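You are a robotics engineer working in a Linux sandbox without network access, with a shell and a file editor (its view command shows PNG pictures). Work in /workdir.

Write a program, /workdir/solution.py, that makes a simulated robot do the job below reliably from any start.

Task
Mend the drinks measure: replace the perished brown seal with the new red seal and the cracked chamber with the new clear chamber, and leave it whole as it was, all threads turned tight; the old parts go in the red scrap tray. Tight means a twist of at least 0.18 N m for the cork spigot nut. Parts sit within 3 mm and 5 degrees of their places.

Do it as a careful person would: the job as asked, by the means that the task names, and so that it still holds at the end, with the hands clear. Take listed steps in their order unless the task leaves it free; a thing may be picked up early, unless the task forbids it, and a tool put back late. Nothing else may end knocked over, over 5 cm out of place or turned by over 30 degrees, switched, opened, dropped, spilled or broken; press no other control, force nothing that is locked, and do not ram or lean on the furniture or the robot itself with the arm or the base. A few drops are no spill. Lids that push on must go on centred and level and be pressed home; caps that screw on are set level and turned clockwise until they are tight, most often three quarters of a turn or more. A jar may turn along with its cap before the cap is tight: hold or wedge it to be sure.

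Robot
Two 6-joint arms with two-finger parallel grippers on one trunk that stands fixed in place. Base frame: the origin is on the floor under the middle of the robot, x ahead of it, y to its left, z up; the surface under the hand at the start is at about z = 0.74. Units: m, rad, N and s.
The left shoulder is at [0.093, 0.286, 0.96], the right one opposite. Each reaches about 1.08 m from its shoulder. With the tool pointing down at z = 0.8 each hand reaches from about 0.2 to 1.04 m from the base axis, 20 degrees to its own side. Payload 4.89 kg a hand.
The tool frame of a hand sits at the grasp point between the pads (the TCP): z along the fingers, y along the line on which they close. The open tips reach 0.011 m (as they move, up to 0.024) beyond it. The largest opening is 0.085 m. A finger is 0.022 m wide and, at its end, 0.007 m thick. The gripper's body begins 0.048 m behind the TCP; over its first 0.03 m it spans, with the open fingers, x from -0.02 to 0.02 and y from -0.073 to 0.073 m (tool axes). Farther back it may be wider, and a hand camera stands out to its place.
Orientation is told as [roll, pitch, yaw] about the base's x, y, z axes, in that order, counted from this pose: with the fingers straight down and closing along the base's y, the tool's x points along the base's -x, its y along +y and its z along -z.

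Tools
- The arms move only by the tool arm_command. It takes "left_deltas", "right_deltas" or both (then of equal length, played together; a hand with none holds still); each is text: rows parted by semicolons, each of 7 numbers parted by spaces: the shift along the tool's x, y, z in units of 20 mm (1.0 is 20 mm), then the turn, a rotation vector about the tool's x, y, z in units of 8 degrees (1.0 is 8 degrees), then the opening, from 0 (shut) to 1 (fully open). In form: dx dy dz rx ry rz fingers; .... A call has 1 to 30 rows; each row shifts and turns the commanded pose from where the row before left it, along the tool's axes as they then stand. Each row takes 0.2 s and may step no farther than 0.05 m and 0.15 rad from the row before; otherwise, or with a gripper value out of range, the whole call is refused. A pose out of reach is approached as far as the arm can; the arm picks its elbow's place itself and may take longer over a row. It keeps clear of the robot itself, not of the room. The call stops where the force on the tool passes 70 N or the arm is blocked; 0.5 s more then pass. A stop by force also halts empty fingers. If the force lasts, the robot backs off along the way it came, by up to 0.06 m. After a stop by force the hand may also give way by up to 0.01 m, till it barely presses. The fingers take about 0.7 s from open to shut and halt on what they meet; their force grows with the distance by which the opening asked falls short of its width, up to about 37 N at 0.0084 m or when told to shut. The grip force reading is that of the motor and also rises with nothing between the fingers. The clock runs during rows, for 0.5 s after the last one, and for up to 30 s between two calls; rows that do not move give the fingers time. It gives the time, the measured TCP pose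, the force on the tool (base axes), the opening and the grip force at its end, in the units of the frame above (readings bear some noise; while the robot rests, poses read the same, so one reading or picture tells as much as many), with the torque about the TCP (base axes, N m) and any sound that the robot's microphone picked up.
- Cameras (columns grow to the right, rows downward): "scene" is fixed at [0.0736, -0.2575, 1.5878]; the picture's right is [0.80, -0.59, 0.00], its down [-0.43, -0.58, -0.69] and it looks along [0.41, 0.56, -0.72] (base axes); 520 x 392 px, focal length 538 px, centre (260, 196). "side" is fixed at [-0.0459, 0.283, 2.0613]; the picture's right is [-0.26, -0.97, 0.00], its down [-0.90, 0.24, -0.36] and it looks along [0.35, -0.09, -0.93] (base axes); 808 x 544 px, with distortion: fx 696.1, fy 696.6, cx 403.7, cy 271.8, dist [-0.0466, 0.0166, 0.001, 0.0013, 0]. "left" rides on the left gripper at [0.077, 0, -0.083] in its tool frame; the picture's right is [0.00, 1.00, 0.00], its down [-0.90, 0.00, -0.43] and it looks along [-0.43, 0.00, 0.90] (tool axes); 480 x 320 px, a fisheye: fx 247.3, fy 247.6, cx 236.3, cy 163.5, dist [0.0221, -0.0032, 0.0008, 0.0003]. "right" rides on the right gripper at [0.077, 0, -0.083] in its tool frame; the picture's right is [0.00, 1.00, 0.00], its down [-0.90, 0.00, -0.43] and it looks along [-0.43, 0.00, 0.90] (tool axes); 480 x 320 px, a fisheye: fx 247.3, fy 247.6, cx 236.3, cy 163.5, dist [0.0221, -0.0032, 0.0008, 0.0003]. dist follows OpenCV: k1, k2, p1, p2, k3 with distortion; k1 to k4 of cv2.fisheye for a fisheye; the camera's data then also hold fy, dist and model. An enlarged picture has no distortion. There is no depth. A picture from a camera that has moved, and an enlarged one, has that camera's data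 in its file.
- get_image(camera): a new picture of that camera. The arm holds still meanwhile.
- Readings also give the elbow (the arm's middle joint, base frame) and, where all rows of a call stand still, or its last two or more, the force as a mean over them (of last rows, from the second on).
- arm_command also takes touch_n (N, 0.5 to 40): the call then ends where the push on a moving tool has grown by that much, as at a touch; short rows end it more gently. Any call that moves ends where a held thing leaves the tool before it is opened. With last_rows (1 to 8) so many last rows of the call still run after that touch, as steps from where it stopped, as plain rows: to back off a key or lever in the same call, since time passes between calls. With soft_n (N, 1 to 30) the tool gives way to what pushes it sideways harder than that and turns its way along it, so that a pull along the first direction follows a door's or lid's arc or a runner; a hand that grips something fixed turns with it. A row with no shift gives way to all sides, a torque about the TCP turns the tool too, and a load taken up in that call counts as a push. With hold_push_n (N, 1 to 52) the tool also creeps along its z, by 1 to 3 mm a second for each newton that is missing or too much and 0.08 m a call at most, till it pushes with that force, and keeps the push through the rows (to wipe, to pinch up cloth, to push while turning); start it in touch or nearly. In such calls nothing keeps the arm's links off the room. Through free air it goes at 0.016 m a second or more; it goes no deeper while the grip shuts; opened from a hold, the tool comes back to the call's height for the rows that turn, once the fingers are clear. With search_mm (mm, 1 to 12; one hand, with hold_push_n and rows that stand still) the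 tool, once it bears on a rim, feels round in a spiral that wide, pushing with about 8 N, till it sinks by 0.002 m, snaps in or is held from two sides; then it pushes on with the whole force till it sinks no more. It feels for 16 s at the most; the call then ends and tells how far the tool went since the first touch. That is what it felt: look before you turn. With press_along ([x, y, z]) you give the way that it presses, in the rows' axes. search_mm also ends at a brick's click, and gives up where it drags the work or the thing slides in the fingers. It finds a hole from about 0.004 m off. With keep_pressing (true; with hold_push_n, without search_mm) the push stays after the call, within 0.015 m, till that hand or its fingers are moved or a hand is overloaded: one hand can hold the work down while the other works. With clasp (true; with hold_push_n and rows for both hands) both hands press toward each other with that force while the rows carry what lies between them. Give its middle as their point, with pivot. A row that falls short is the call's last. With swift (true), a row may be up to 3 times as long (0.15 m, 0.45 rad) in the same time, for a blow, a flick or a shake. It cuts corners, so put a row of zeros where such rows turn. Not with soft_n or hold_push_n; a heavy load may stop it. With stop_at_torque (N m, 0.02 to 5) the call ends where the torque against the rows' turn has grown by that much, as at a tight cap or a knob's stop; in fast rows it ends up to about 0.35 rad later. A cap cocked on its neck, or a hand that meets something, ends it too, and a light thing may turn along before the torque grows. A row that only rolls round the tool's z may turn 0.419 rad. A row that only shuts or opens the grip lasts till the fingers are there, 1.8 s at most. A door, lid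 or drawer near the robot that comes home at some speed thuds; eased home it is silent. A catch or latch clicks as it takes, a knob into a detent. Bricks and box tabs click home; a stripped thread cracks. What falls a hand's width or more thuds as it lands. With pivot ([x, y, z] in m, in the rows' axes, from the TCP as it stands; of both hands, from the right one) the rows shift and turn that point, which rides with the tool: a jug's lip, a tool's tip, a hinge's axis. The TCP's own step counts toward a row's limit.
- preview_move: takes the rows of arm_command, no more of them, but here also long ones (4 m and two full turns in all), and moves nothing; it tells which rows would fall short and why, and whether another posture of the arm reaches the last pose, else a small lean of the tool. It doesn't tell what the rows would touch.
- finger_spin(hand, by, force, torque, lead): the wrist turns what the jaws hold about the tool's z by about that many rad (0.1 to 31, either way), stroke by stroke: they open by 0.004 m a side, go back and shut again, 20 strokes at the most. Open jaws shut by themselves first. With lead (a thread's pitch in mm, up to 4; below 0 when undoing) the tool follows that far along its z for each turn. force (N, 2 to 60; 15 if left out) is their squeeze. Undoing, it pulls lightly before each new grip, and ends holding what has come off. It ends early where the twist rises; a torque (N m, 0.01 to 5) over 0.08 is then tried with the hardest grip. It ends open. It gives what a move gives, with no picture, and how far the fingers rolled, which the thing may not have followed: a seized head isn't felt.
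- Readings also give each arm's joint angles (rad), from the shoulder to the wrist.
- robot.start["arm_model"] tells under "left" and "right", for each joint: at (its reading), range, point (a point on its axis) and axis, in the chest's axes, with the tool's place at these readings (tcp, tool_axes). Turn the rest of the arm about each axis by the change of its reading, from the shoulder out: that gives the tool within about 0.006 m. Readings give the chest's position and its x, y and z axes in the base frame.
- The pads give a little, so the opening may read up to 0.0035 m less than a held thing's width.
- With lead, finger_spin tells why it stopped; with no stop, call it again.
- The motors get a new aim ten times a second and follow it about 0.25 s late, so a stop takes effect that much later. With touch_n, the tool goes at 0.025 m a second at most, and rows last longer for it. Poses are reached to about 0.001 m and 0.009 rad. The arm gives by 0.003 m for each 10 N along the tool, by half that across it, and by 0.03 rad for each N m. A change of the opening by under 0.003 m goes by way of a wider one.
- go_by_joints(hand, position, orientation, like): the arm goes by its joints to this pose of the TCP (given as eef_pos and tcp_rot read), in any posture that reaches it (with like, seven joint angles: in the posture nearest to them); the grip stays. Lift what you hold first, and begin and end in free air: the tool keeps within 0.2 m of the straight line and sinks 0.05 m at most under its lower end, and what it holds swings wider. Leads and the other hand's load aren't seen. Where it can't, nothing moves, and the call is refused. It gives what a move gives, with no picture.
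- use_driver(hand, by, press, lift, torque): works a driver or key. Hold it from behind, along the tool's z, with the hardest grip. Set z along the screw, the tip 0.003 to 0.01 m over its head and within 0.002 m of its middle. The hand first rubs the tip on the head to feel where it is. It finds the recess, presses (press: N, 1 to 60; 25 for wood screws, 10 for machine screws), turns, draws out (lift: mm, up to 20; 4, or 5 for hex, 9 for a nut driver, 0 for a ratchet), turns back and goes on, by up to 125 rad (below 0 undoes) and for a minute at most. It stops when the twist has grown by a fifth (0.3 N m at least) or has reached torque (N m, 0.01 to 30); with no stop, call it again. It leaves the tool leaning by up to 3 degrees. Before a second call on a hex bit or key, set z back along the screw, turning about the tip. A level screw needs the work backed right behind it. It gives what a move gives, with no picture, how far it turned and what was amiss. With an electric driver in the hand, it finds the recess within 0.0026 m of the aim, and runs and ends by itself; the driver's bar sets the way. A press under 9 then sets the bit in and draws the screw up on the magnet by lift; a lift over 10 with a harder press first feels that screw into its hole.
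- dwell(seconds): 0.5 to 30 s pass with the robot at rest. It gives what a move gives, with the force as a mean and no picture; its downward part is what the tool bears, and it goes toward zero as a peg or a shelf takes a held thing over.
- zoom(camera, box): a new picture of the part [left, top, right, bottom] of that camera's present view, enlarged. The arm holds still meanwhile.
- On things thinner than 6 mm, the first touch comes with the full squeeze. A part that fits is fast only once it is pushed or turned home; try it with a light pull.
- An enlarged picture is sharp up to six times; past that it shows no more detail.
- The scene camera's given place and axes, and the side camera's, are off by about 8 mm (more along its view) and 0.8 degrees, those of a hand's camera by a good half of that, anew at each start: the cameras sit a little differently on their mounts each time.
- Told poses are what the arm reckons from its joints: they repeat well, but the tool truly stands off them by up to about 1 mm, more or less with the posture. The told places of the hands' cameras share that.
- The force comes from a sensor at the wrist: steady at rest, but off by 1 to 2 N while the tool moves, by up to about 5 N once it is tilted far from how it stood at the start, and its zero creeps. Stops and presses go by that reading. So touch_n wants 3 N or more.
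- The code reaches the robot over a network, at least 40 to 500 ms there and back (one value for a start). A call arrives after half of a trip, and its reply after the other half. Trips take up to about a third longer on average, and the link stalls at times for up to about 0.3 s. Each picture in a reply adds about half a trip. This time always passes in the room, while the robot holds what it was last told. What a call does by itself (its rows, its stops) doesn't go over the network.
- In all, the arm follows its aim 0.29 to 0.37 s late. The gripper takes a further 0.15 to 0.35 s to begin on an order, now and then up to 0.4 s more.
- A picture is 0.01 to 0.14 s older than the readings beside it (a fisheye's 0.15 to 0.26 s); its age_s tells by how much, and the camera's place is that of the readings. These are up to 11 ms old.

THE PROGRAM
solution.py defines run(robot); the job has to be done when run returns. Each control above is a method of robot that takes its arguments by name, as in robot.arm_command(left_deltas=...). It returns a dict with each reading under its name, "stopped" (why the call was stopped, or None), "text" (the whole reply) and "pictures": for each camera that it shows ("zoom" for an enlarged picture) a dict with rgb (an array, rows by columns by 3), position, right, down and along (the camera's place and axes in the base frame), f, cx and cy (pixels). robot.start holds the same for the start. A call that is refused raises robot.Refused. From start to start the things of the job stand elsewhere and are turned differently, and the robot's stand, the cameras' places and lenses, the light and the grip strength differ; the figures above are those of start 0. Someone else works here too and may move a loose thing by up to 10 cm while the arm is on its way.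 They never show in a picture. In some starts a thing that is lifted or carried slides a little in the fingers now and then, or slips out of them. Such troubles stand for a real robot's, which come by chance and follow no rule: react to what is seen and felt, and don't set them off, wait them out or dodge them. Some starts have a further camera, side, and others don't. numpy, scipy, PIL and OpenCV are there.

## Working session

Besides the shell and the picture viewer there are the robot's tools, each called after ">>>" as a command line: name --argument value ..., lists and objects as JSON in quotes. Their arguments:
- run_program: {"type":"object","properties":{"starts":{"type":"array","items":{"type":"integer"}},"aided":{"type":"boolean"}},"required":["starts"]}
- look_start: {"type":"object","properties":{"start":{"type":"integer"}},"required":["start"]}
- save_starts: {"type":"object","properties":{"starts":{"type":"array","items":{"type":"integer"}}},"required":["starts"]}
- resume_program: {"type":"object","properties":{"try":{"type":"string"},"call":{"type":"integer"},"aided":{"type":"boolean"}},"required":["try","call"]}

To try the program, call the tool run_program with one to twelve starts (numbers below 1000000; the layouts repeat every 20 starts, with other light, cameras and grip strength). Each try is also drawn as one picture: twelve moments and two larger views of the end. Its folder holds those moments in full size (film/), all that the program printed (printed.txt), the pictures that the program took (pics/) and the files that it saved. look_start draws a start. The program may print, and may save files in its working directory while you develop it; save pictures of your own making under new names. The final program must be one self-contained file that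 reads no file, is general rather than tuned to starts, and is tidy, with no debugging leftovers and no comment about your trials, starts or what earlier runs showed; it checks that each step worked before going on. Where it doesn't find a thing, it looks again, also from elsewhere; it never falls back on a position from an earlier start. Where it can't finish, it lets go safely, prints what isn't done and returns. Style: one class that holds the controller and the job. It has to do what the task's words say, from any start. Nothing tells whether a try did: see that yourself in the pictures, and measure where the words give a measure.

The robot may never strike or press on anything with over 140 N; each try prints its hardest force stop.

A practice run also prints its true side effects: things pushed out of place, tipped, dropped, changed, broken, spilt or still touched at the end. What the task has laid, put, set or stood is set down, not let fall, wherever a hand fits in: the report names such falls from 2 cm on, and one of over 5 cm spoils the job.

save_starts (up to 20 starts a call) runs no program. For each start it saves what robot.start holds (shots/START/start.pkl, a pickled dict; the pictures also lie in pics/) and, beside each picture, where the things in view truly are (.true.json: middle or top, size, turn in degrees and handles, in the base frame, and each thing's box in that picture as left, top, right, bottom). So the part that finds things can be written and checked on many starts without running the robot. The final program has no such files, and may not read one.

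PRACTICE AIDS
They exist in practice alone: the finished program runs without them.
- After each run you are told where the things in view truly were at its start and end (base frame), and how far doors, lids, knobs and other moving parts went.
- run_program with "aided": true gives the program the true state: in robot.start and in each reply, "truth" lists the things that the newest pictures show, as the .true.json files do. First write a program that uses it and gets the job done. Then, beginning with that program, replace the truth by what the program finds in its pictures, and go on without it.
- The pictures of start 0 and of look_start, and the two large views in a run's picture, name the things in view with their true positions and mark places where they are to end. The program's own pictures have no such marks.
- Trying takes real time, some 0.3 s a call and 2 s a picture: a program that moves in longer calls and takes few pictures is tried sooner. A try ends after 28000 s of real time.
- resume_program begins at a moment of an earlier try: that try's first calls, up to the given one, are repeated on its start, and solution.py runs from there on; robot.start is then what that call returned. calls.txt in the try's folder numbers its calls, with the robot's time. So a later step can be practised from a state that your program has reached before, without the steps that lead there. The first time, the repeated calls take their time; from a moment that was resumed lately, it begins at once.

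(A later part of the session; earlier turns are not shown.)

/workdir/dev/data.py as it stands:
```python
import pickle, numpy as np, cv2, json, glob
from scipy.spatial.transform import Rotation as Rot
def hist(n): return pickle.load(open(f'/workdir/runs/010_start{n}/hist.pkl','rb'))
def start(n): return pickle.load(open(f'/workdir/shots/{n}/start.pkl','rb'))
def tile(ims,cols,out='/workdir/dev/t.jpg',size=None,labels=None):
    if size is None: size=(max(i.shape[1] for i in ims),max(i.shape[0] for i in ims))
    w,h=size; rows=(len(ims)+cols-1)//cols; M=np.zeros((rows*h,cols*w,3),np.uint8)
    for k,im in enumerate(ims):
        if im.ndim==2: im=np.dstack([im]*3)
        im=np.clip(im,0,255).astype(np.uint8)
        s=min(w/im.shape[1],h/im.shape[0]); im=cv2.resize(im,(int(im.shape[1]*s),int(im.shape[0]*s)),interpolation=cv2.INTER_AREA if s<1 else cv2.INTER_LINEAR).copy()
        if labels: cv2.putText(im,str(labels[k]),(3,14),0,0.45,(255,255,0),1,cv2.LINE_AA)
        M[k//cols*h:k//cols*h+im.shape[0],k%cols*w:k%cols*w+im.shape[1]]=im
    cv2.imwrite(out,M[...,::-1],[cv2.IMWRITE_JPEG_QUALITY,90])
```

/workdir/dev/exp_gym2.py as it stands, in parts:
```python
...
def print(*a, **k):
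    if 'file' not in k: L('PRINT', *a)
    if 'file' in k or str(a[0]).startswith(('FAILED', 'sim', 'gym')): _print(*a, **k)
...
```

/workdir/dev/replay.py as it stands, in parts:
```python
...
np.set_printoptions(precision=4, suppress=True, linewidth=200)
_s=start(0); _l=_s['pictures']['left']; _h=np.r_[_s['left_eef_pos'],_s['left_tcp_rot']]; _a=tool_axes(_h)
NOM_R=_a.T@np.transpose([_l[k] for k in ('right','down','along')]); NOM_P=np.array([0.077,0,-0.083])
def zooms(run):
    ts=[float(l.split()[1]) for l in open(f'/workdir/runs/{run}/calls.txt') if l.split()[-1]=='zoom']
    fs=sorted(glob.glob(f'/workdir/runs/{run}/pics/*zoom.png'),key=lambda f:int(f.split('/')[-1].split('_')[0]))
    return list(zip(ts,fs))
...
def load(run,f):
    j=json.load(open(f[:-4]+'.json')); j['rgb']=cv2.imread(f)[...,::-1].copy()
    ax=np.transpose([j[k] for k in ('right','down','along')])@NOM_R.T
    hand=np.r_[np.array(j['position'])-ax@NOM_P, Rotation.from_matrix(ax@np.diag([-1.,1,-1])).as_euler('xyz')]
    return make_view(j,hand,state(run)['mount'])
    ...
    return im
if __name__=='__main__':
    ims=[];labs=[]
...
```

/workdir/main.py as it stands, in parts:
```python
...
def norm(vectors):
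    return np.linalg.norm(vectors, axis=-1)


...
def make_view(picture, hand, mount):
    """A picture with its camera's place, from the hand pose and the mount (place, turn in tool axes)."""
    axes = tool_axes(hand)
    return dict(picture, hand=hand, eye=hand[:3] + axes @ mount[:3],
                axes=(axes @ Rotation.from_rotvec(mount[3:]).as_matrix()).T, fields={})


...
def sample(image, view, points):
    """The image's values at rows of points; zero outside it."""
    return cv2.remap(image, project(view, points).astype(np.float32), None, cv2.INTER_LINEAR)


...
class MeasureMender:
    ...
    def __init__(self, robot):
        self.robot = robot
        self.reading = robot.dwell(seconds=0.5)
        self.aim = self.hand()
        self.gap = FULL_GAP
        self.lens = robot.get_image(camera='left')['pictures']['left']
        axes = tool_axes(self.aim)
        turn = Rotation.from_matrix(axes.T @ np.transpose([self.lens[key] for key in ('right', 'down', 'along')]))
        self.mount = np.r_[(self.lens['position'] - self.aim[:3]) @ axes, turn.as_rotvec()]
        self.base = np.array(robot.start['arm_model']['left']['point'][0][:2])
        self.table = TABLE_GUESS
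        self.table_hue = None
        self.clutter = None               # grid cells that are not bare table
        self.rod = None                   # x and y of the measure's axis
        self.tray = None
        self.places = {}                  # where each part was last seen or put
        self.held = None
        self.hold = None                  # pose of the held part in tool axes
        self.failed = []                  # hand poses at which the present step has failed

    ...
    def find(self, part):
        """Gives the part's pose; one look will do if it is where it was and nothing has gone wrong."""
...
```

>>> run_program --starts '[21,24,26,32,33,36]' --aided true

```text
start 21: the program ran to its end; ended at 1924 s after 979 calls; force stops 0; side effects: none; picture: runs/022_start21/film.png
truly, at the start (base frame, m): new red seal middle [0.351, 0.174, 0.747], turned 116.0 degrees; new clear chamber middle [0.506, 0.022, 0.764], turned -51.0 degrees; chrome chamber top middle [0.452, 0.21, 0.863], turned -90.0 degrees; cork spigot nut middle [0.452, 0.21, 0.891], turned -90.0 degrees; perished brown seal middle [0.452, 0.21, 0.813], turned -90.0 degrees; cracked chamber middle [0.452, 0.21, 0.838], turned -90.0 degrees; red scrap tray top [0.464, 0.418, 0.744], turned -77.0 degrees; red scrap tray middle [0.464, 0.418, 0.752], turned -77.0 degrees; black thumb nut middle [0.402, -0.05, 0.747], turned -90.0 degrees; yellow cup peg middle [0.302, -0.063, 0.774], turned -90.0 degrees; yellow cup peg middle [0.302, -0.095, 0.774], turned -90.0 degrees; black thumb nut middle [0.402, -0.102, 0.747], turned -90.0 degrees; blue trolley deck middle [0.507, -0.13, 0.752], turned -93.0 degrees; yellow cup peg middle [0.302, -0.127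, 0.774], turned -90.0 degrees
truly, at the end (base frame, m): new red seal middle [0.352, 0.21, 0.747], turned -23.0 degrees; new clear chamber middle [0.365, 0.295, 0.764], turned -61.0 degrees; chrome chamber top middle [0.281, 0.158, 0.747], turned -79.0 degrees; cork spigot nut middle [0.35, 0.129, 0.752], turned 117.0 degrees; perished brown seal middle [0.435, 0.407, 0.751], turned -99.0 degrees; cracked chamber middle [0.49, 0.43, 0.768], turned 172.0 degrees; red scrap tray top [0.464, 0.418, 0.744], turned -77.0 degrees; red scrap tray middle [0.464, 0.418, 0.752], turned -77.0 degrees; black thumb nut middle [0.402, -0.05, 0.747], turned -90.0 degrees; measure leaflet middle [0.737, 0.184, 0.873], turned -84.0 degrees; yellow cup peg middle [0.302, -0.063, 0.774], turned -90.0 degrees; trolley leaflet middle [0.716, -0.345, 0.873], turned -90.0 degrees; black axle plate middle [0.422, -0.345, 0.768], turned -90.0 degrees; yellow cup peg middle [0.302, -0.095, 0.774], turned -90.0 degrees; black thumb nut middle [0.402, -0.206, 0.747], turned -90.0 degrees; small wooden peg block middle [0.302, -0.095, 0.747], turned -90.0 degrees
FAILED t=603 cork spigot nut drop the cork spigot nut could not be moved
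gym recovered 7
sim 1922.9 real 2744 cpu 227

start 24: the program ran to its end; ended at 2046 s after 1467 calls; force stops 0; side effects: dm seal old was dropped, not set down; pressed on window wall with the arm or base; picture: runs/022_start24/film.png
truly, at the start (base frame, m): new red seal middle [0.326, 0.158, 0.747], turned -62.0 degrees; new clear chamber middle [0.445, 0.027, 0.764], turned -134.0 degrees; chrome chamber top middle [0.452, 0.16, 0.863], turned -90.0 degrees; cork spigot nut middle [0.452, 0.16, 0.891], turned -90.0 degrees; perished brown seal middle [0.452, 0.16, 0.813], turned -90.0 degrees; cracked chamber middle [0.452, 0.16, 0.838], turned -90.0 degrees; red scrap tray top [0.419, 0.351, 0.744], turned -70.0 degrees; red scrap tray middle [0.419, 0.351, 0.752], turned -70.0 degrees; yellow cup peg middle [0.302, -0.113, 0.774], turned -90.0 degrees; yellow cup peg middle [0.302, -0.145, 0.774], turned -90.0 degrees; yellow cup peg middle [0.302, -0.177, 0.774], turned -90.0 degrees; black thumb nut middle [0.402, -0.1, 0.747], turned -90.0 degrees
truly, at the end (base frame, m): new red seal middle [0.352, 0.162, 0.747], turned -104.0 degrees; new clear chamber middle [0.293, 0.097, 0.764], turned -57.0 degrees; chrome chamber top middle [0.315, 0.238, 0.747], turned -133.0 degrees; cork spigot nut middle [0.367, 0.075, 0.76], turned 127.0 degrees; perished brown seal middle [0.398, 0.345, 0.751], turned -144.0 degrees; cracked chamber middle [0.45, 0.35, 0.766], turned -90.0 degrees; red scrap tray top [0.419, 0.351, 0.744], turned -70.0 degrees; yellow cup peg middle [0.302, -0.113, 0.774], turned -90.0 degrees; yellow cup peg middle [0.302, -0.145, 0.774], turned -90.0 degrees; black thumb nut middle [0.402, -0.1,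 0.747], turned -90.0 degrees; yellow cup peg middle [0.302, -0.177, 0.774], turned -90.0 degrees; small wooden peg block middle [0.302, -0.145, 0.747], turned -90.0 degrees; black thumb nut middle [0.402, -0.152, 0.747], turned -90.0 degrees; red scrap tray middle [0.419, 0.351, 0.752], turned -70.0 degrees; black axle plate middle [0.422, -0.395, 0.768], turned -90.0 degrees; black thumb nut middle [0.402, -0.256, 0.747], turned -90.0 degrees
FAILED t=1281 perished seal drop the perished seal could not be moved
FAILED t=2012 new chamber base the new chamber could not be moved
gym recovered 7
sim 2046.1 real 2931 cpu 218

start 26: the program ran to its end; ended at 1559 s after 905 calls; force stops 0; side effects: none; picture: runs/022_start26/film.png
truly, at the start (base frame, m): new red seal middle [0.356, 0.2, 0.747], turned -159.0 degrees; new clear chamber middle [0.331, 0.301, 0.764], turned 23.0 degrees; chrome chamber top middle [0.452, 0.26, 0.863], turned -90.0 degrees; cork spigot nut middle [0.452, 0.26, 0.891], turned -90.0 degrees; perished brown seal middle [0.452, 0.26, 0.813], turned -90.0 degrees; cracked chamber middle [0.452, 0.26, 0.838], turned -90.0 degrees; red scrap tray top [0.387, 0.432, 0.744], turned -71.0 degrees; black thumb nut middle [0.402, 0.0, 0.747], turned -90.0 degrees; yellow cup peg middle [0.302, -0.013, 0.774], turned -90.0 degrees; black thumb nut middle [0.402, -0.052, 0.747], turned -90.0 degrees; yellow cup peg middle [0.302, -0.045, 0.774], turned -90.0 degrees; blue trolley deck middle [0.507, -0.08, 0.752], turned -93.0 degrees; yellow cup peg middle [0.302, -0.077, 0.774], turned -90.0 degrees; black thumb nut middle [0.402, -0.104, 0.747], turned -90.0 degrees; red scrap tray middle [0.387, 0.432, 0.752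], turned -71.0 degrees; small wooden peg block middle [0.302, -0.045, 0.747], turned -90.0 degrees
truly, at the end (base frame, m): new red seal middle [0.357, 0.197, 0.747], turned 160.0 degrees; new clear chamber middle [0.352, 0.29, 0.764], turned -18.0 degrees; chrome chamber top middle [0.282, 0.237, 0.747], turned 122.0 degrees; cork spigot nut middle [0.419, 0.135, 0.76], turned 0.0 degrees; perished brown seal middle [0.363, 0.415, 0.751], turned -120.0 degrees; cracked chamber middle [0.415, 0.443, 0.768], turned -89.0 degrees; red scrap tray top [0.387, 0.432, 0.744], turned -71.0 degrees; red scrap tray middle [0.387, 0.432, 0.752], turned -71.0 degrees; yellow cup peg middle [0.302, -0.013, 0.774], turned -90.0 degrees; black thumb nut middle [0.402, 0.0, 0.747], turned -90.0 degrees; yellow cup peg middle [0.302, -0.045, 0.774], turned -90.0 degrees; black axle plate middle [0.422, -0.295, 0.768], turned -90.0 degrees; trolley leaflet middle [0.716, -0.295, 0.873], turned -90.0 degrees; small wooden peg block middle [0.302, -0.045, 0.747], turned -90.0 degrees; black thumb nut middle [0.402, -0.156, 0.747], turned -90.0 degrees; black thumb nut middle [0.402, -0.052, 0.747], turned -90.0 degrees
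gym recovered 9
sim 1559.1 real 2353 cpu 213

start 32: the program ran to its end; ended at 1913 s after 1026 calls; force stops 0; side effects: dm seal old was dropped, not set down; picture: runs/022_start32/film.png
truly, at the start (base frame, m): new red seal middle [0.289, 0.082, 0.747], turned -139.0 degrees; new clear chamber middle [0.381, 0.059, 0.764], turned 147.0 degrees; chrome chamber top middle [0.452, 0.16, 0.863], turned -90.0 degrees; cork spigot nut middle [0.452, 0.16, 0.891], turned -90.0 degrees; perished brown seal middle [0.452, 0.16, 0.813], turned -90.0 degrees; cracked chamber middle [0.452, 0.16, 0.838], turned -90.0 degrees; red scrap tray top [0.442, 0.353, 0.744], turned -74.0 degrees; red scrap tray middle [0.442, 0.353, 0.752], turned -74.0 degrees; measure leaflet middle [0.67, 0.221, 0.873], turned -86.0 degrees; yellow cup peg middle [0.302, -0.113, 0.774], turned -90.0 degrees; yellow cup peg middle [0.302, -0.145, 0.774], turned -90.0 degrees
truly, at the end (base frame, m): new red seal middle [0.299, 0.088, 0.747], turned -146.0 degrees; new clear chamber middle [0.319, 0.151, 0.762], turned 22.0 degrees; chrome chamber top middle [0.342, 0.228, 0.747], turned -167.0 degrees; cork spigot nut middle [0.357, 0.151, 0.76], turned 50.0 degrees; perished brown seal middle [0.503, 0.368, 0.763], turned -91.0 degrees; cracked chamber middle [0.464, 0.37, 0.768], turned -114.0 degrees; red scrap tray top [0.442, 0.353, 0.744], turned -74.0 degrees; yellow cup peg middle [0.302, -0.113, 0.774], turned -90.0 degrees; red scrap tray middle [0.442, 0.353, 0.752], turned -74.0 degrees; black thumb nut middle [0.402, -0.1, 0.747], turned -90.0 degrees; yellow cup peg middle [0.302, -0.145, 0.774], turned -90.0 degrees; yellow cup peg middle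 [0.302, -0.177, 0.774], turned -90.0 degrees; black thumb nut middle [0.402, -0.256, 0.747], turned -90.0 degrees; cork cup pad middle [0.302, -0.27, 0.748], turned -90.0 degrees; black thumb nut middle [0.402, -0.204, 0.747], turned -90.0 degrees; small wooden peg block middle [0.302, -0.145, 0.747], turned -90.0 degrees
FAILED t=1421 perished seal spin the perished seal could not be moved
FAILED t=1909 new chamber drop the new chamber could not be moved
gym recovered 7
sim 1912.9 real 2690 cpu 248

start 33: the program ran to its end; ended at 1783 s after 954 calls; force stops 0; side effects: none; picture: runs/022_start33/film.png
truly, at the start (base frame, m): new red seal middle [0.387, 0.188, 0.747], turned 25.0 degrees; new clear chamber middle [0.403, -0.017, 0.764], turned -3.0 degrees; chrome chamber top middle [0.452, 0.16, 0.863], turned -90.0 degrees; cork spigot nut middle [0.452, 0.16, 0.891], turned -90.0 degrees; perished brown seal middle [0.452, 0.16, 0.813], turned -90.0 degrees; cracked chamber middle [0.452, 0.16, 0.838], turned -90.0 degrees; red scrap tray top [0.357, 0.339, 0.744], turned -78.0 degrees; red scrap tray middle [0.357, 0.339, 0.752], turned -78.0 degrees; black thumb nut middle [0.402, -0.1, 0.747], turned -90.0 degrees; yellow cup peg middle [0.302, -0.113, 0.774], turned -90.0 degrees; black thumb nut middle [0.402, -0.152, 0.747], turned -90.0 degrees; yellow cup peg middle [0.302, -0.145, 0.774], turned -90.0 degrees; blue trolley deck middle [0.507, -0.18, 0.752], turned -93.0 degrees; yellow cup peg middle [0.302, -0.177, 0.774], turned -90.0 degrees; black thumb nut middle [0.402, -0.204, 0.747], turned -90.0 degrees; small wooden peg block middle [0.302, -0.145, 0.747], turned -90.0 degrees
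truly, at the end (base frame, m): 
gym recovered 9
sim 1782.4 real 2619 cpu 218

start 36: the program ran to its end; ended at 1811 s after 1018 calls; force stops 0; side effects: dm seal on the floor; picture: runs/022_start36/film.png
truly, at the start (base frame, m): new red seal middle [0.394, -0.001, 0.747], turned 123.0 degrees; new clear chamber middle [0.522, 0.032, 0.764], turned -87.0 degrees; chrome chamber top middle [0.502, 0.16, 0.863], turned -90.0 degrees; cork spigot nut middle [0.502, 0.16, 0.891], turned -90.0 degrees; perished brown seal middle [0.502, 0.16, 0.813], turned -90.0 degrees; cracked chamber middle [0.502, 0.16, 0.838], turned -90.0 degrees; red scrap tray top [0.383, 0.156, 0.744], turned 170.0 degrees; blue trolley deck middle [0.557, -0.18, 0.752], turned -93.0 degrees; black thumb nut middle [0.452, -0.1, 0.747], turned -90.0 degrees; black thumb nut middle [0.452, -0.152, 0.747], turned -90.0 degrees; yellow cup peg middle [0.352, -0.113, 0.774], turned -90.0 degrees; black thumb nut middle [0.452, -0.204, 0.747], turned -90.0 degrees; yellow cup peg middle [0.352, -0.145, 0.774], turned -90.0 degrees; yellow cup peg middle [0.352, -0.177, 0.774], turned -90.0 degrees; measure leaflet middle [0.793, 0.218, 0.873], turned -100.0 degrees; black thumb nut middle [0.452, -0.256, 0.747], turned -90.0 degrees
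truly, at the end (base frame, m): new red seal middle [0.357, -1.132, 0.022], turned -67.0 degrees; new clear chamber middle [0.463, 0.035, 0.764], turned 25.0 degrees; chrome chamber top middle [0.407, 0.155, 0.759], turned 136.0 degrees; cork spigot nut middle [0.472, 0.199, 0.756], turned -104.0 degrees; perished brown seal middle [0.394, 0.124, 0.751], turned -7.0 degrees; cracked chamber middle [0.375, 0.198, 0.766], turned -109.0 degrees; red scrap tray top [0.386, 0.172, 0.744], turned 169.0 degrees; black thumb nut middle [0.452, -0.1, 0.747], turned -90.0 degrees; yellow cup peg middle [0.352, -0.113, 0.774], turned -90.0 degrees; red scrap tray middle [0.386, 0.172, 0.752], turned 169.0 degrees; yellow cup peg middle [0.352, -0.145, 0.774], turned -90.0 degrees; black thumb nut middle [0.452, -0.152, 0.747], turned -90.0 degrees; small wooden peg block middle [0.352, -0.145, 0.747], turned -90.0 degrees; yellow cup peg middle [0.352, -0.177, 0.774], turned -90.0 degrees; blue trolley deck middle [0.557, -0.18, 0.752], turned -93.0 degrees; black thumb nut middle [0.452, -0.204, 0.747], turned -90.0 degrees
FAILED t=483 cork spigot nut drop the cork spigot nut could not be moved
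FAILED t=796 new seal drop lost; truly ([0.357, -1.132, 0.022], 90)
FAILED t=1700 chrome top drop the chrome top could not be moved
gym recovered 5
sim 1810.8 real 2736 cpu 336
```

```bash
cd /workdir; show(){ awk -v a=$2 -v b=$3 '{ if (match($0,/t=[0-9]+/)) t=substr($0,RSTART+2,RLENGTH-2)+0; if (t>=a && t<=b) print }' runs/$1/log.txt | grep -vE "  move  |tray Tray|twist" | sed 's/array//g; s/  */ /g' | cut -c1-${4:-200}; }; declare -f show > dev/show.sh; grep -c ARM runs/022_start*/log.txt; grep -h -m12 ARM runs/022_start24/log.txt | cut -c1-330; echo; grep TOSSED runs/022_start24/log.txt; show 022_start24 1740 1900 170 | head -30
```

```text
runs/022_start21/log.txt:0
runs/022_start24/log.txt:6
runs/022_start26/log.txt:0
runs/022_start32/log.txt:8
runs/022_start33/log.txt:2
runs/022_start36/log.txt:0
   ARM 559.5 stopped in row 4 (left hand): the held thing left the tool; the commanded pose is now the measured one [] [-0.677, -0.211, 0.0, 2.642, 2.1, 1.663, -0.264]
   ARM 1238.5 stopped in row 7 (left hand): the arm was blocked (forearm on something outside); the commanded pose is now the measured one [] [-0.457, -0.202, 0.0, 2.234, 1.735, 1.408, 0.487]
   ARM 1258.8 stopped in row 14 (left hand): the arm was blocked (forearm on something outside); the commanded pose is now the measured one [] [-0.707, -0.374, 0.0, 2.449, 2.018, 1.115, -1.716]
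   ARM 1259.9 stopped in row 2 (left hand): the arm was blocked; the commanded pose is now the measured one [] [-0.705, -0.38, 0.0, 2.442, 2.004, 1.115, -1.712]
   ARM 1280.8 stopped in row 13 (left hand): the arm was blocked (forearm on something outside); the commanded pose is now the measured one [] [-0.717, -0.401, 0.0, 2.484, 2.037, 1.063, -1.665]
   ARM 1680.9 stopped in row 12 (left hand): the arm was blocked (forearm on something outside); the commanded pose is now the measured one [] [-0.625, -0.344, 0.0, 2.349, 1.611, 1.641, -0.169]

t=415 TOSSED cork spigot nut move ([0.323, 0.3, 0.76], 0)
t=513 TOSSED new seal base ([0.267, 0.446, 0.747], 0)
t=720 TOSSED new chamber drop ([0.337, -0.028, 0.762], 90)
t=902 TOSSED chrome top move ([0.388, 0.225, 0.747], 0)
t=1008 TOSSED cracked chamber topple ([0.438, 0.027, 0.762], 90)
t=1106 TOSSED perished seal drop ([0.398, 0.345, 0.751], 0)
t=1321 TOSSED cork spigot nut topple ([0.362, 0.034, 0.752], 102)
t=1502 TOSSED chrome top drop ([0.38, 0.211, 0.747], 180)
t=1744 move TOUCH [0.2923 0.0975 0.7557] err [-0.1 -0.3 24.8 1. -1.1] [ 0.8 -0.4 0.2]
t=1749 confirm new chamber [0.2924 0.0972 0.7632] -> [-0.1 -0.4 0. ] score 0.69
t=1749 choose [0.2923 0.0968 0.7806 0. 0. 0. ] 576
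t=1762 confirm new chamber [0.2923 0.0968 0.7632] -> [-0.2 0.4 0. ] score 0.64
t=1767 picked new chamber [0.0004 0. 0.0178]
PRINT new chamber: there is no way for the hand
t=1767 hold new chamber [ 0.0005 -0. 0.018 ] 0.1 0.0432 score 0.57
t=1767 choose [ 0.293 0.0975 0.7812 0. -0.0009 0. ] 544
t=1785 hold new chamber [ 0.0005 -0. 0.018 ] 0.1 0.0432 score 0.57
t=1793 move TOUCH [0.293 0.0975 0.7562] err [ 0.1 0.5 24.9 -2. 0.9] [ 0.3 0.1 -0.9]
t=1798 confirm new chamber [0.2926 0.098 0.7632] -> [-0.2 -0.5 0. ] score 0.7
t=1798 choose [0.2924 0.0975 0.7806 0. 0. 0. ] 600
t=1811 confirm new chamber [0.2924 0.0975 0.7632] -> [-0.2 0.3 0. ] score 0.63
t=1816 picked new chamber [-0.0007 0. 0.0175]
PRINT new chamber: there is no way for the hand
t=1816 hold new chamber [-0.0006 0. 0.0177] 0.2 0.0432 score 0.56
t=1816 choose [ 0.2919 0.0975 0.7809 0. -0.0029 0. ] 544
t=1834 hold new chamber [-0.0006 0. 0.0177] 0.2 0.0432 score 0.57
t=1842 move TOUCH [0.2919 0.0975 0.7559] err [ 0.1 -0. 25. 0. -2.1] [ 0.6 0. -0.6]
t=1847 confirm new chamber [0.2927 0.0975 0.7632] -> [ 0.3 -0.1 0. ] score 0.69
t=1847 choose [0.293 0.0974 0.7806 0. 0. 0. ] 576
t=1860 confirm new chamber [0.293 0.0974 0.7632] -> [ 0.1 -0.1 0. ] score 0.63
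t=1865 picked new chamber [0. 0. 0.0178]
PRINT new chamber: there is no way for the hand
t=1865 hold new chamber [-0.0001 0. 0.0177] -0.1 0.0432 score 0.57
t=1865 choose [0.2925 0.0975 0.7809 0. 0.0021 0. ] 544
t=1883 hold new chamber [-0.0001 0. 0.0177] -0.1 0.0432 score 0.57
t=1891 move TOUCH [0.2925 0.0975 0.7559] err [-0.1 0.2 24.6 -6. 2.9] [ 0.3 -0.1 0.1]
t=1896 confirm new chamber [0.2924 0.0976 0.7633] -> [-0.5 -0.7 0. ] score 0.7
t=1896 choose [0.2919 0.0969 0.7807 0. 0. 0. ] 600
```

```bash
cd /workdir; source dev/show.sh; cat > dev/fk.py <<'EOF'
from replay import *
am=start(0)['arm_model']['left']
def fk(q):
    P=np.array(am['point']+[am['tcp']])+[0,0,0.96]; A=np.array(am['axis'],float); T=np.array(am['tool_axes'])
    for i in range(7):
        if norm(A[i])<0.5: continue
        R=Rotation.from_rotvec(A[i]*(q[i]-am['at'][i])).as_matrix()
        P[i+1:]=(P[i+1:]-P[i])@R.T+P[i]; A[i+1:]=A[i+1:]@R.T
    return P
if __name__=='__main__':
  for f in sorted(glob.glob('/workdir/runs/022_start*/log.txt')):
    for l in open(f):
        if 'ARM' in l and 'left the tool' not in l:
            q=json.loads(l[l.rindex('['):]); P=fk(q); print(f[-15:-8],l.split()[1],l[l.find('hand):')+6:][:50],'elbow',P[3].round(2),'w1',P[4].round(2),'w2',P[5].round(2),'tcp',P[7].round(2))
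EOF
cd dev; python3 fk.py; cd ..; show 022_start24 1106 1290 150 | grep -E "choose|PRINT|WRONG|TOSS"
```

```text
start24 1238.5  the arm was blocked (forearm on something outside elbow [-0.01  0.38  1.38] w1 [0.3  0.53 1.2 ] w2 [0.36 0.42 1.2 ] tcp [0.4  0.39 0.94]
start24 1258.8  the arm was blocked (forearm on something outside elbow [-0.05  0.31  1.36] w1 [0.21 0.54 1.17] w2 [0.29 0.44 1.17] tcp [0.43 0.42 0.94]
start24 1259.9  the arm was blocked; the commanded pose is now th elbow [-0.06  0.31  1.35] w1 [0.21 0.54 1.17] w2 [0.29 0.44 1.17] tcp [0.43 0.42 0.95]
start24 1280.8  the arm was blocked (forearm on something outside elbow [-0.06  0.31  1.35] w1 [0.2  0.53 1.16] w2 [0.28 0.43 1.16] tcp [0.43 0.41 0.94]
start24 1680.9  the arm was blocked (forearm on something outside elbow [-0.05  0.33  1.36] w1 [0.24 0.54 1.2 ] w2 [0.31 0.44 1.2 ] tcp [0.3  0.45 0.93]
start32 1141.3 M 1141.3 None ["left hand out of reach, approached elbow [-0.16  0.37  1.32] w1 [0.15 0.43 1.09] w2 [0.17 0.31 1.09] tcp [0.37 0.27 0.92]
start32 1185.7 M 1185.7 None ["left hand out of reach, approached elbow [-0.07  0.41  1.36] w1 [0.17 0.42 1.06] w2 [0.18 0.29 1.06] tcp [0.4  0.29 0.92]
start32 1384.6  the arm was blocked; the commanded pose is now th elbow [0.16 0.44 1.37] w1 [0.5  0.54 1.2 ] w2 [0.53 0.42 1.2 ] tcp [0.51 0.37 0.94]
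start32 1385.8  the arm was blocked; the commanded pose is now th elbow [0.15 0.44 1.37] w1 [0.5  0.54 1.23] w2 [0.53 0.42 1.23] tcp [0.51 0.37 0.97]
start32 1403.5  the arm was blocked; the commanded pose is now th elbow [0.16 0.44 1.37] w1 [0.5  0.54 1.2 ] w2 [0.54 0.42 1.2 ] tcp [0.51 0.37 0.95]
start32 1421.4  the arm was blocked; the commanded pose is now th elbow [0.16 0.44 1.37] w1 [0.5  0.54 1.2 ] w2 [0.54 0.42 1.2 ] tcp [0.51 0.37 0.94]
start32 1422.8  the arm was blocked; the commanded pose is now th elbow [0.14 0.44 1.38] w1 [0.5  0.54 1.26] w2 [0.54 0.42 1.26] tcp [0.51 0.37 1.  ]
t=1106 TOSSED perished seal drop ([0.398, 0.345, 0.751], 0)
t=1120 WRONG find perished seal [0.411 0.4109 0.7599] 80.0 ([0.398, 0.345, 0.751], 0)
t=1120 choose [ 0.41 0.4136 0.7737 0. 0. -1.2 ] 216
PRINT perished seal: something was in the way
t=1147 WRONG find perished seal [0.4228 0.412 0.7612] 90.0 ([0.398, 0.345, 0.751], 0)
t=1147 choose [ 0.4238 0.4091 0.7755 0. 0. -1.2 ] 216
PRINT perished seal: something was in the way
t=1176 WRONG find perished seal [0.4112 0.4078 0.7599] 89.0 ([0.398, 0.345, 0.751], 0)
t=1176 choose [ 0.4131 0.4026 0.774 0. 0.1745 -1.2252] 216
PRINT perished seal: something was in the way
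t=1204 WRONG find perished seal [0.3918 0.4006 0.7604] 89.0 ([0.398, 0.345, 0.751], 0)
t=1204 choose [ 0.3937 0.3954 0.7745 0. 0.1745 -1.2 ] 216
PRINT perished seal: something was in the way
t=1232 WRONG find perished seal [0.4092 0.4071 0.7613] 90.0 ([0.398, 0.345, 0.751], 0)
t=1232 choose [0.4099 0.4144 0.7715 0. 0.7854 1.6 ] 216
PRINT perished seal: the arm was stopped (stopped in row 7 (left hand): the arm was blocked (forearm on something outside); the commanded pose is now 
t=1252 WRONG find perished seal [0.4298 0.4144 0.7627] 89.0 ([0.398, 0.345, 0.751], 0)
t=1252 choose [ 0.4282 0.4182 0.7751 0. -0.5236 -1.2 ] 216
PRINT perished seal: the arm was stopped (stopped in row 14 (left hand): the arm was blocked (forearm on something outside); the commanded pose is now
PRINT perished seal: the arm was stopped (stopped in row 2 (left hand): the arm was blocked; the commanded pose is now the measured one)
t=1273 WRONG find perished seal [0.4281 0.4142 0.762 ] 89.0 ([0.398, 0.345, 0.751], 0)
t=1273 choose [ 0.4261 0.419 0.7737 0. -0.6109 -1.2 ] 216
PRINT perished seal: the arm was stopped (stopped in row 13 (left hand): the arm was blocked (forearm on something outside); the commanded pose is now
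PRINT FAILED t=1281 perished seal drop the perished seal could not be moved
t=1290 choose [0.3624 0.0828 0.7658 0. 0. 0. ] 600
```

View /workdir/runs/022_start24/film.png

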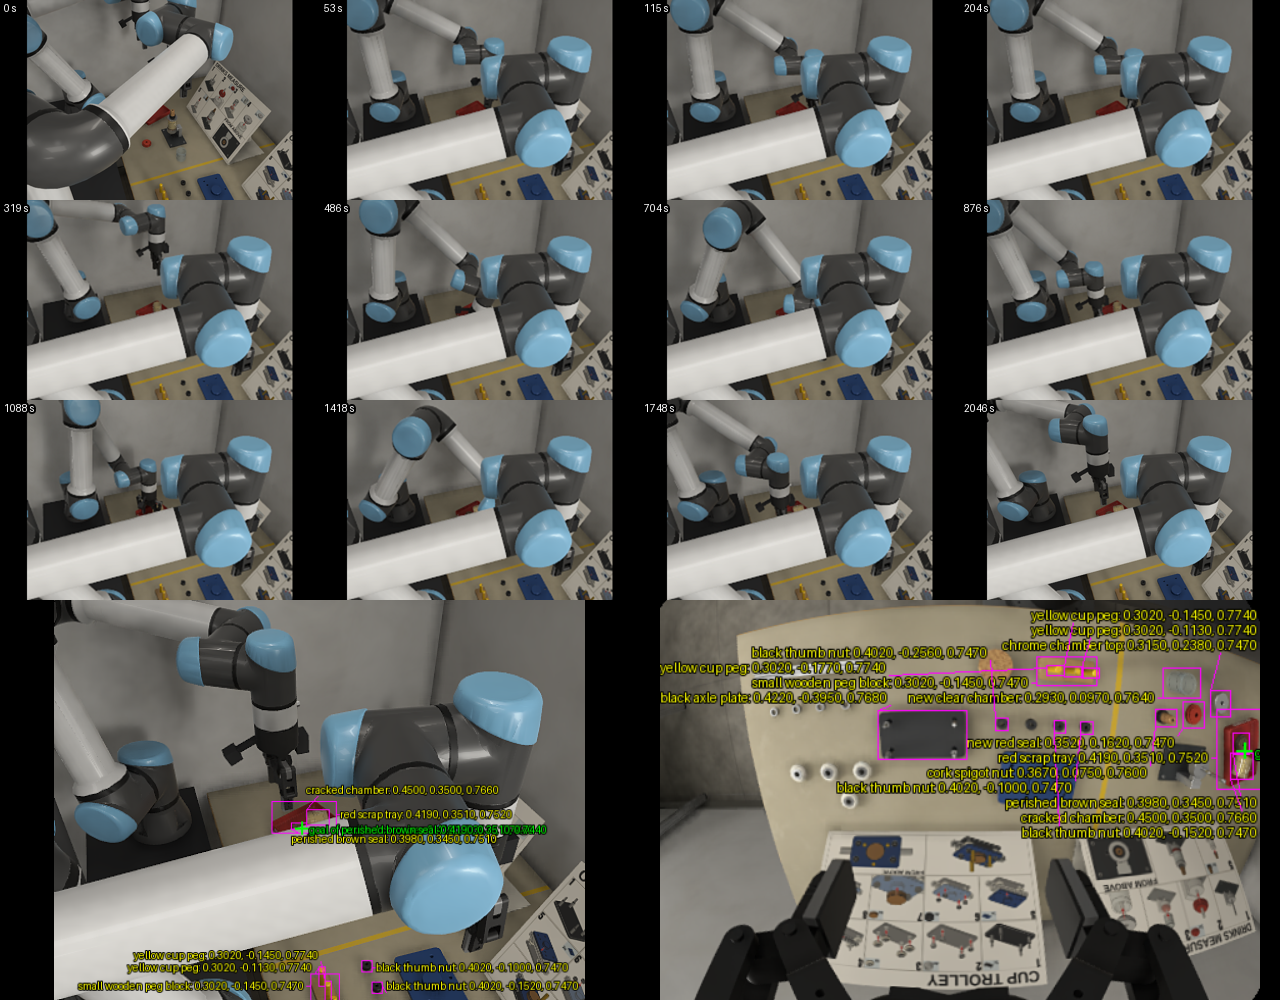

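```bash
cd /workdir/dev; cat > ev11.py <<'EOF'
from replay import *
ims=[];labs=[]
for n in (0,1,2,4,7,9,11,12):
    s=start(n); p=s['pictures']['left']; h=np.r_[s['left_eef_pos'],s['left_tcp_rot']]
    v=make_view(p,h,np.r_[NOM_P,Rotation.from_matrix(NOM_R).as_rotvec()])
    G=np.stack(np.meshgrid(np.arange(0.1,0.9,0.002),np.arange(0.0,0.9,0.002),indexing='ij'),-1)
    im=sample(v['rgb'],v,np.dstack([G,np.full(G.shape[:2],0.74)])).copy()
    for y in (0.5,0.6,0.7): cv2.line(im,(int(y/0.002),0),(int(y/0.002),30),(0,255,0),1); cv2.putText(im,str(y),(int(y/0.002)-10,44),0,0.4,(0,255,0))
    ims.append(im); labs.append(str(n))
tile(ims,4,size=(360,320),labels=labs)
EOF
python3 ev11.py
```

```text
(no output)
```

View /workdir/dev/t.jpg

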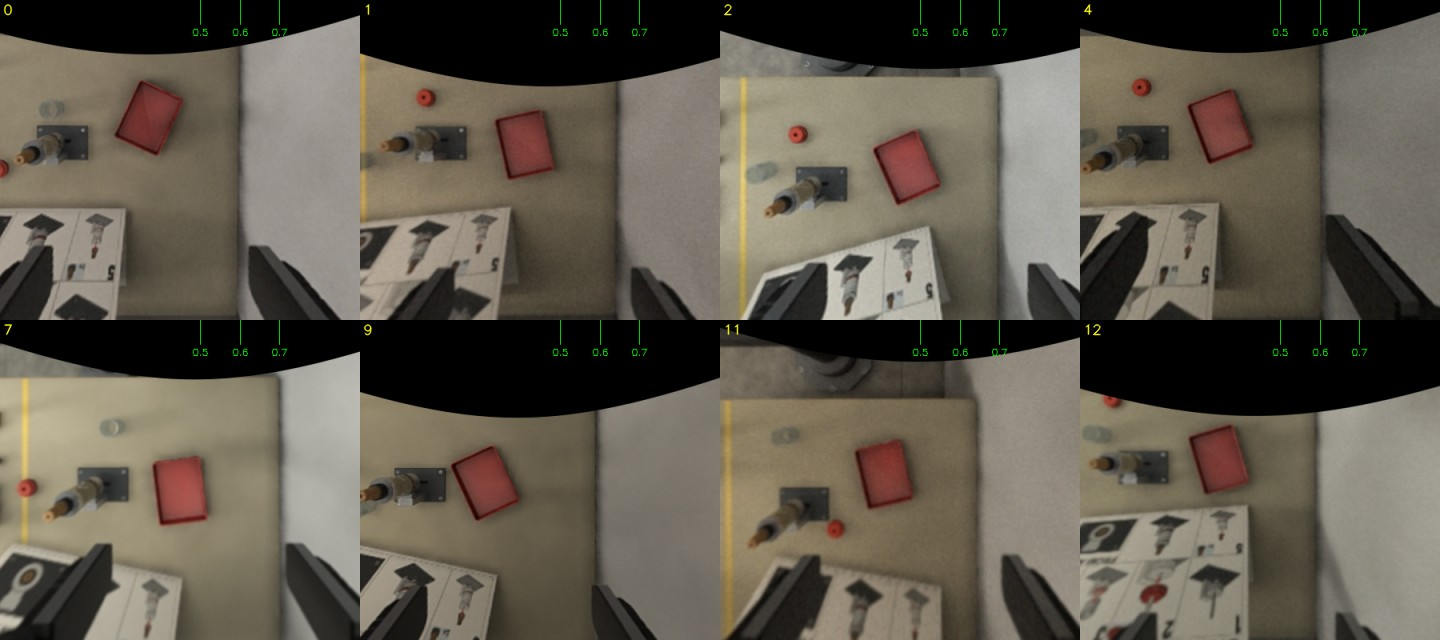

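```bash
cd /workdir; source dev/show.sh; grep -H WRONG runs/022_start{21,26,32,33,36}/log.txt | sed 's/runs.022_//; s/.log.txt//; s/  */ /g' | cut -c1-150 | awk 'NR<=24'; f(){ echo "== $1"; show 022_start$1 $2 $3 130 | grep -E "choose|PRINT|TOSS|TOUCH" | cut -c1-110 | head -${4:-14}; }; f 21 400 603; f 32 1760 1910 10; f 36 290 483 12; f 36 1480 1700 12
```

```text
start21:t=730 WRONG find new seal [0.5054 0.2694 0.7539] 139.0 ([0.51, 0.26, 0.752], 161)
start21: WRONG hold [ 0.002 0. -0.0027] tilt 162 est 162.0
start21:t=1335 WRONG find cracked chamber [0.4594 0.2087 0.8359] 0.0 ([0.461, 0.209, 0.83], 0)
start32:t=452 WRONG find cork spigot nut [0.3453 0.1522 0.7625] 13.0 ([0.345, 0.153, 0.76], 0)
start32: WRONG hold [ 0.002 0.0005 -0.0022] tilt 0 est 1.0
start33:t=927 WRONG find chrome top [0.2503 0.3301 0.7468] 0.0 ([0.3, 0.169, 0.747], 0)
start33: WRONG hold [-0.1007 -0.1606 0.1275] tilt 0 est 0.0
start33: WRONG hold [-0.0472 0.0107 0.1457] tilt 0 est 0.0
start33:t=966 WRONG find chrome top [0.3005 0.1574 0.7468] 0.0 ([0.3, 0.169, 0.747], 0)
start33: WRONG hold [0.0001 0.0119 0.1538] tilt 0 est 0.0
start33: WRONG hold [0.0006 0.012 0.1536] tilt 0 est 0.0
start33:t=998 WRONG find chrome top [0.3 0.157 0.7468] 0.0 ([0.3, 0.169, 0.747], 0)
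start33:t=1084 WRONG find cracked chamber [0.5527 0.1294 0.7641] 0.0 ([0.383, 0.347, 0.768], 0)
start33: WRONG hold [0.1698 0.2172 0.1494] tilt 0 est 0.0
start33: WRONG hold [ 0.0022 -0.0015 0.1489] tilt 0 est 0.0
start33:t=1203 WRONG find perished seal [0.2407 0.3649 0.7462] 0.0 ([0.33, 0.323, 0.751], 0)
start33: WRONG hold [-0.1443 -0.0407 0.0983] tilt 0 est 0.0
start33: WRONG hold [-0.0005 -0.0044 0.1491] tilt 0 est 25.0
start33:t=1247 WRONG find perished seal [0.3316 0.3281 0.7589] 25.0 ([0.33, 0.323, 0.751], 0)
start33:t=1314 WRONG find cork spigot nut [0.5378 0.1934 0.7603] 0.0 ([0.355, 0.099, 0.76], 0)
start33: WRONG hold [ 0.1839 -0.0948 0.1522] tilt 0 est 0.0
start33: WRONG hold [-0.0238 0.0209 0.1547] tilt 0 est 0.0
start33:t=1351 WRONG find cork spigot nut [0.3317 0.078 0.7599] 0.0 ([0.355, 0.099, 0.76], 0)
start33:t=1353 WRONG find chrome top [0.3002 0.1571 0.7468] 0.0 ([0.3, 0.169, 0.747], 0)
== 21
t=416 TOSSED cork spigot nut drop ([0.352, 0.13, 0.752], 102)
t=443 choose [ 0.3543 0.1316 0.7686 0. -0.6981 0.4723] 120
t=455 move TOUCH [0.3543 0.1316 0.7766] err [-0.1 -0.2 2.5 -3. 3.1] [-1. 0.4 1.8]
PRINT cork spigot nut: something was in the way
t=464 choose [0.3649 0.1366 0.7709 0. 0.0873 0.4692] 120
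t=476 move TOUCH [0.3649 0.1366 0.7749] err [ 0.4 -0.1 3.1 -2. -0.3] [-0.1 0. 1.3]
PRINT cork spigot nut: something was in the way
t=484 choose [ 0.3562 0.1287 0.7694 0. -0.6981 0.8 ] 120
t=496 move TOUCH [0.3562 0.1287 0.7774] err [ 0.2 -0.3 1.6 -2. 2.1] [-1.4 0.1 1.6]
PRINT cork spigot nut: something was in the way
t=505 choose [0.3634 0.136 0.7727 0. 0. 0.8 ] 120
t=519 move TOUCH [0.3634 0.136 0.7727] err [ 0.5 -0.1 4.3 -5. 2. ] [-1.4 -0.3 2.4]
PRINT cork spigot nut: something was in the way
t=528 choose [0.3648 0.1368 0.7713 0. 0.0873 0.4692] 120
== 32
t=1770 move TOUCH [0.3261 0.139 0.7794] err [-0.4 0.3 13.6 -2. -0.3] [ 0.9 -1.3 2.7]
PRINT new chamber: something was in the way
t=1781 choose [ 0.3172 0.1517 0.775 0. -0.3491 -1. ] 216
t=1794 move TOUCH [0.3172 0.1517 0.783 ] err [ 0.1 0.2 12.9 0. 2.1] [-1.6 -0.1 -1.5]
PRINT new chamber: something was in the way
t=1802 choose [ 0.3203 0.1466 0.7761 0. -0.0873 1.8 ] 216
t=1815 move TOUCH [0.3203 0.1466 0.7841] err [ 0.3 0. 16.8 2. 2.3] [-0.8 -0.1 -0.1]
PRINT new chamber: something was in the way
t=1825 choose [ 0.322 0.1371 0.771 0. -0.8727 1.8 ] 216
t=1838 move TOUCH [0.322 0.1371 0.779 ] err [-0.1 -0.1 22.3 -9. -2.3] [ 0.6 -0.1 4. ]
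== 36
t=292 choose [0.5019 0.1597 0.8303 0. 0. 0. ] 576
t=309 choose [0.3674 0.1299 0.7682 0. 0. 0.75 ] 544
t=319 move TOUCH [0.3674 0.13 0.7432] err [ 0.2 -0.1 25.5 0. -2. ] [0.2 0.3 0.7]
t=332 choose [0.4647 0.282 0.7661 0. 0. 0. ] 576
t=354 TOSSED cork spigot nut drop ([0.467, 0.175, 0.755], 85)
t=361 choose [ 0.4507 0.176 0.7703 0. -0.1745 0. ] 120
t=370 move TOUCH [0.4507 0.176 0.7783] err [ 0. -0.1 8.7 4. 1.5] [-0.2 0.3 2.6]
PRINT cork spigot nut: something was in the way
t=377 choose [ 0.4487 0.1783 0.7692 0. -0.3491 -0.4 ] 120
t=386 move TOUCH [0.4487 0.1783 0.7772] err [-0.2 -0.2 10.6 -4. -1.9] [1.4 0.8 1.1]
PRINT cork spigot nut: something was in the way
t=393 choose [ 0.4513 0.1756 0.7686 0. -0.1745 0. ] 120
== 36
t=1481 move TOUCH [0.3913 0.134 0.7505] err [-0.1 -0. 24.4 7. 1. ] [ 0.9 0.8 -0.1]
t=1500 choose [0.4645 0.2824 0.7682 0. 0. 0.4 ] 576
t=1524 TOSSED chrome top drop ([0.406, 0.155, 0.759], 158)
t=1531 choose [ 0.4063 0.1481 0.7702 0. -0.3491 1.8 ] 504
t=1544 move TOUCH [0.4063 0.1481 0.7782] err [-0.1 -0. 6.8 -5. 2.1] [-0.1 0.3 1.8]
PRINT chrome top: something was in the way
t=1553 choose [ 0.4036 0.1448 0.771 0. -0.6109 1.4 ] 504
t=1566 move TOUCH [0.4036 0.1448 0.779 ] err [ 0.5 0.3 6.5 0. -0.1] [-0.3 0.2 2.9]
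PRINT chrome top: something was in the way
t=1574 choose [ 0.4087 0.1478 0.7706 0. -0.4363 2.2 ] 504
t=1589 move TOUCH [0.4087 0.1478 0.7746] err [-0. 0.2 5.2 2. -1.7] [-3. 0.4 2.5]
PRINT chrome top: something was in the way
```

```bash
cd /workdir/dev; python3 - <<'EOF'
from replay import *
ims=[];labs=[]
for n,t in ((21,443),(21,528),(32,1781),(32,1141),(32,1380),(36,361),(36,440),(36,1531)):
    z=[z for z in zooms(f'022_start{n}') if z[0]<=t+0.9][-1]; ims.append(np.clip(load(f'022_start{n}',z[1])['rgb']*1.25,0,255)); labs.append(f'{n} {z[0]}')
tile(ims,4,size=(360,360),labels=labs)
EOF
```

```text
(no output)
```

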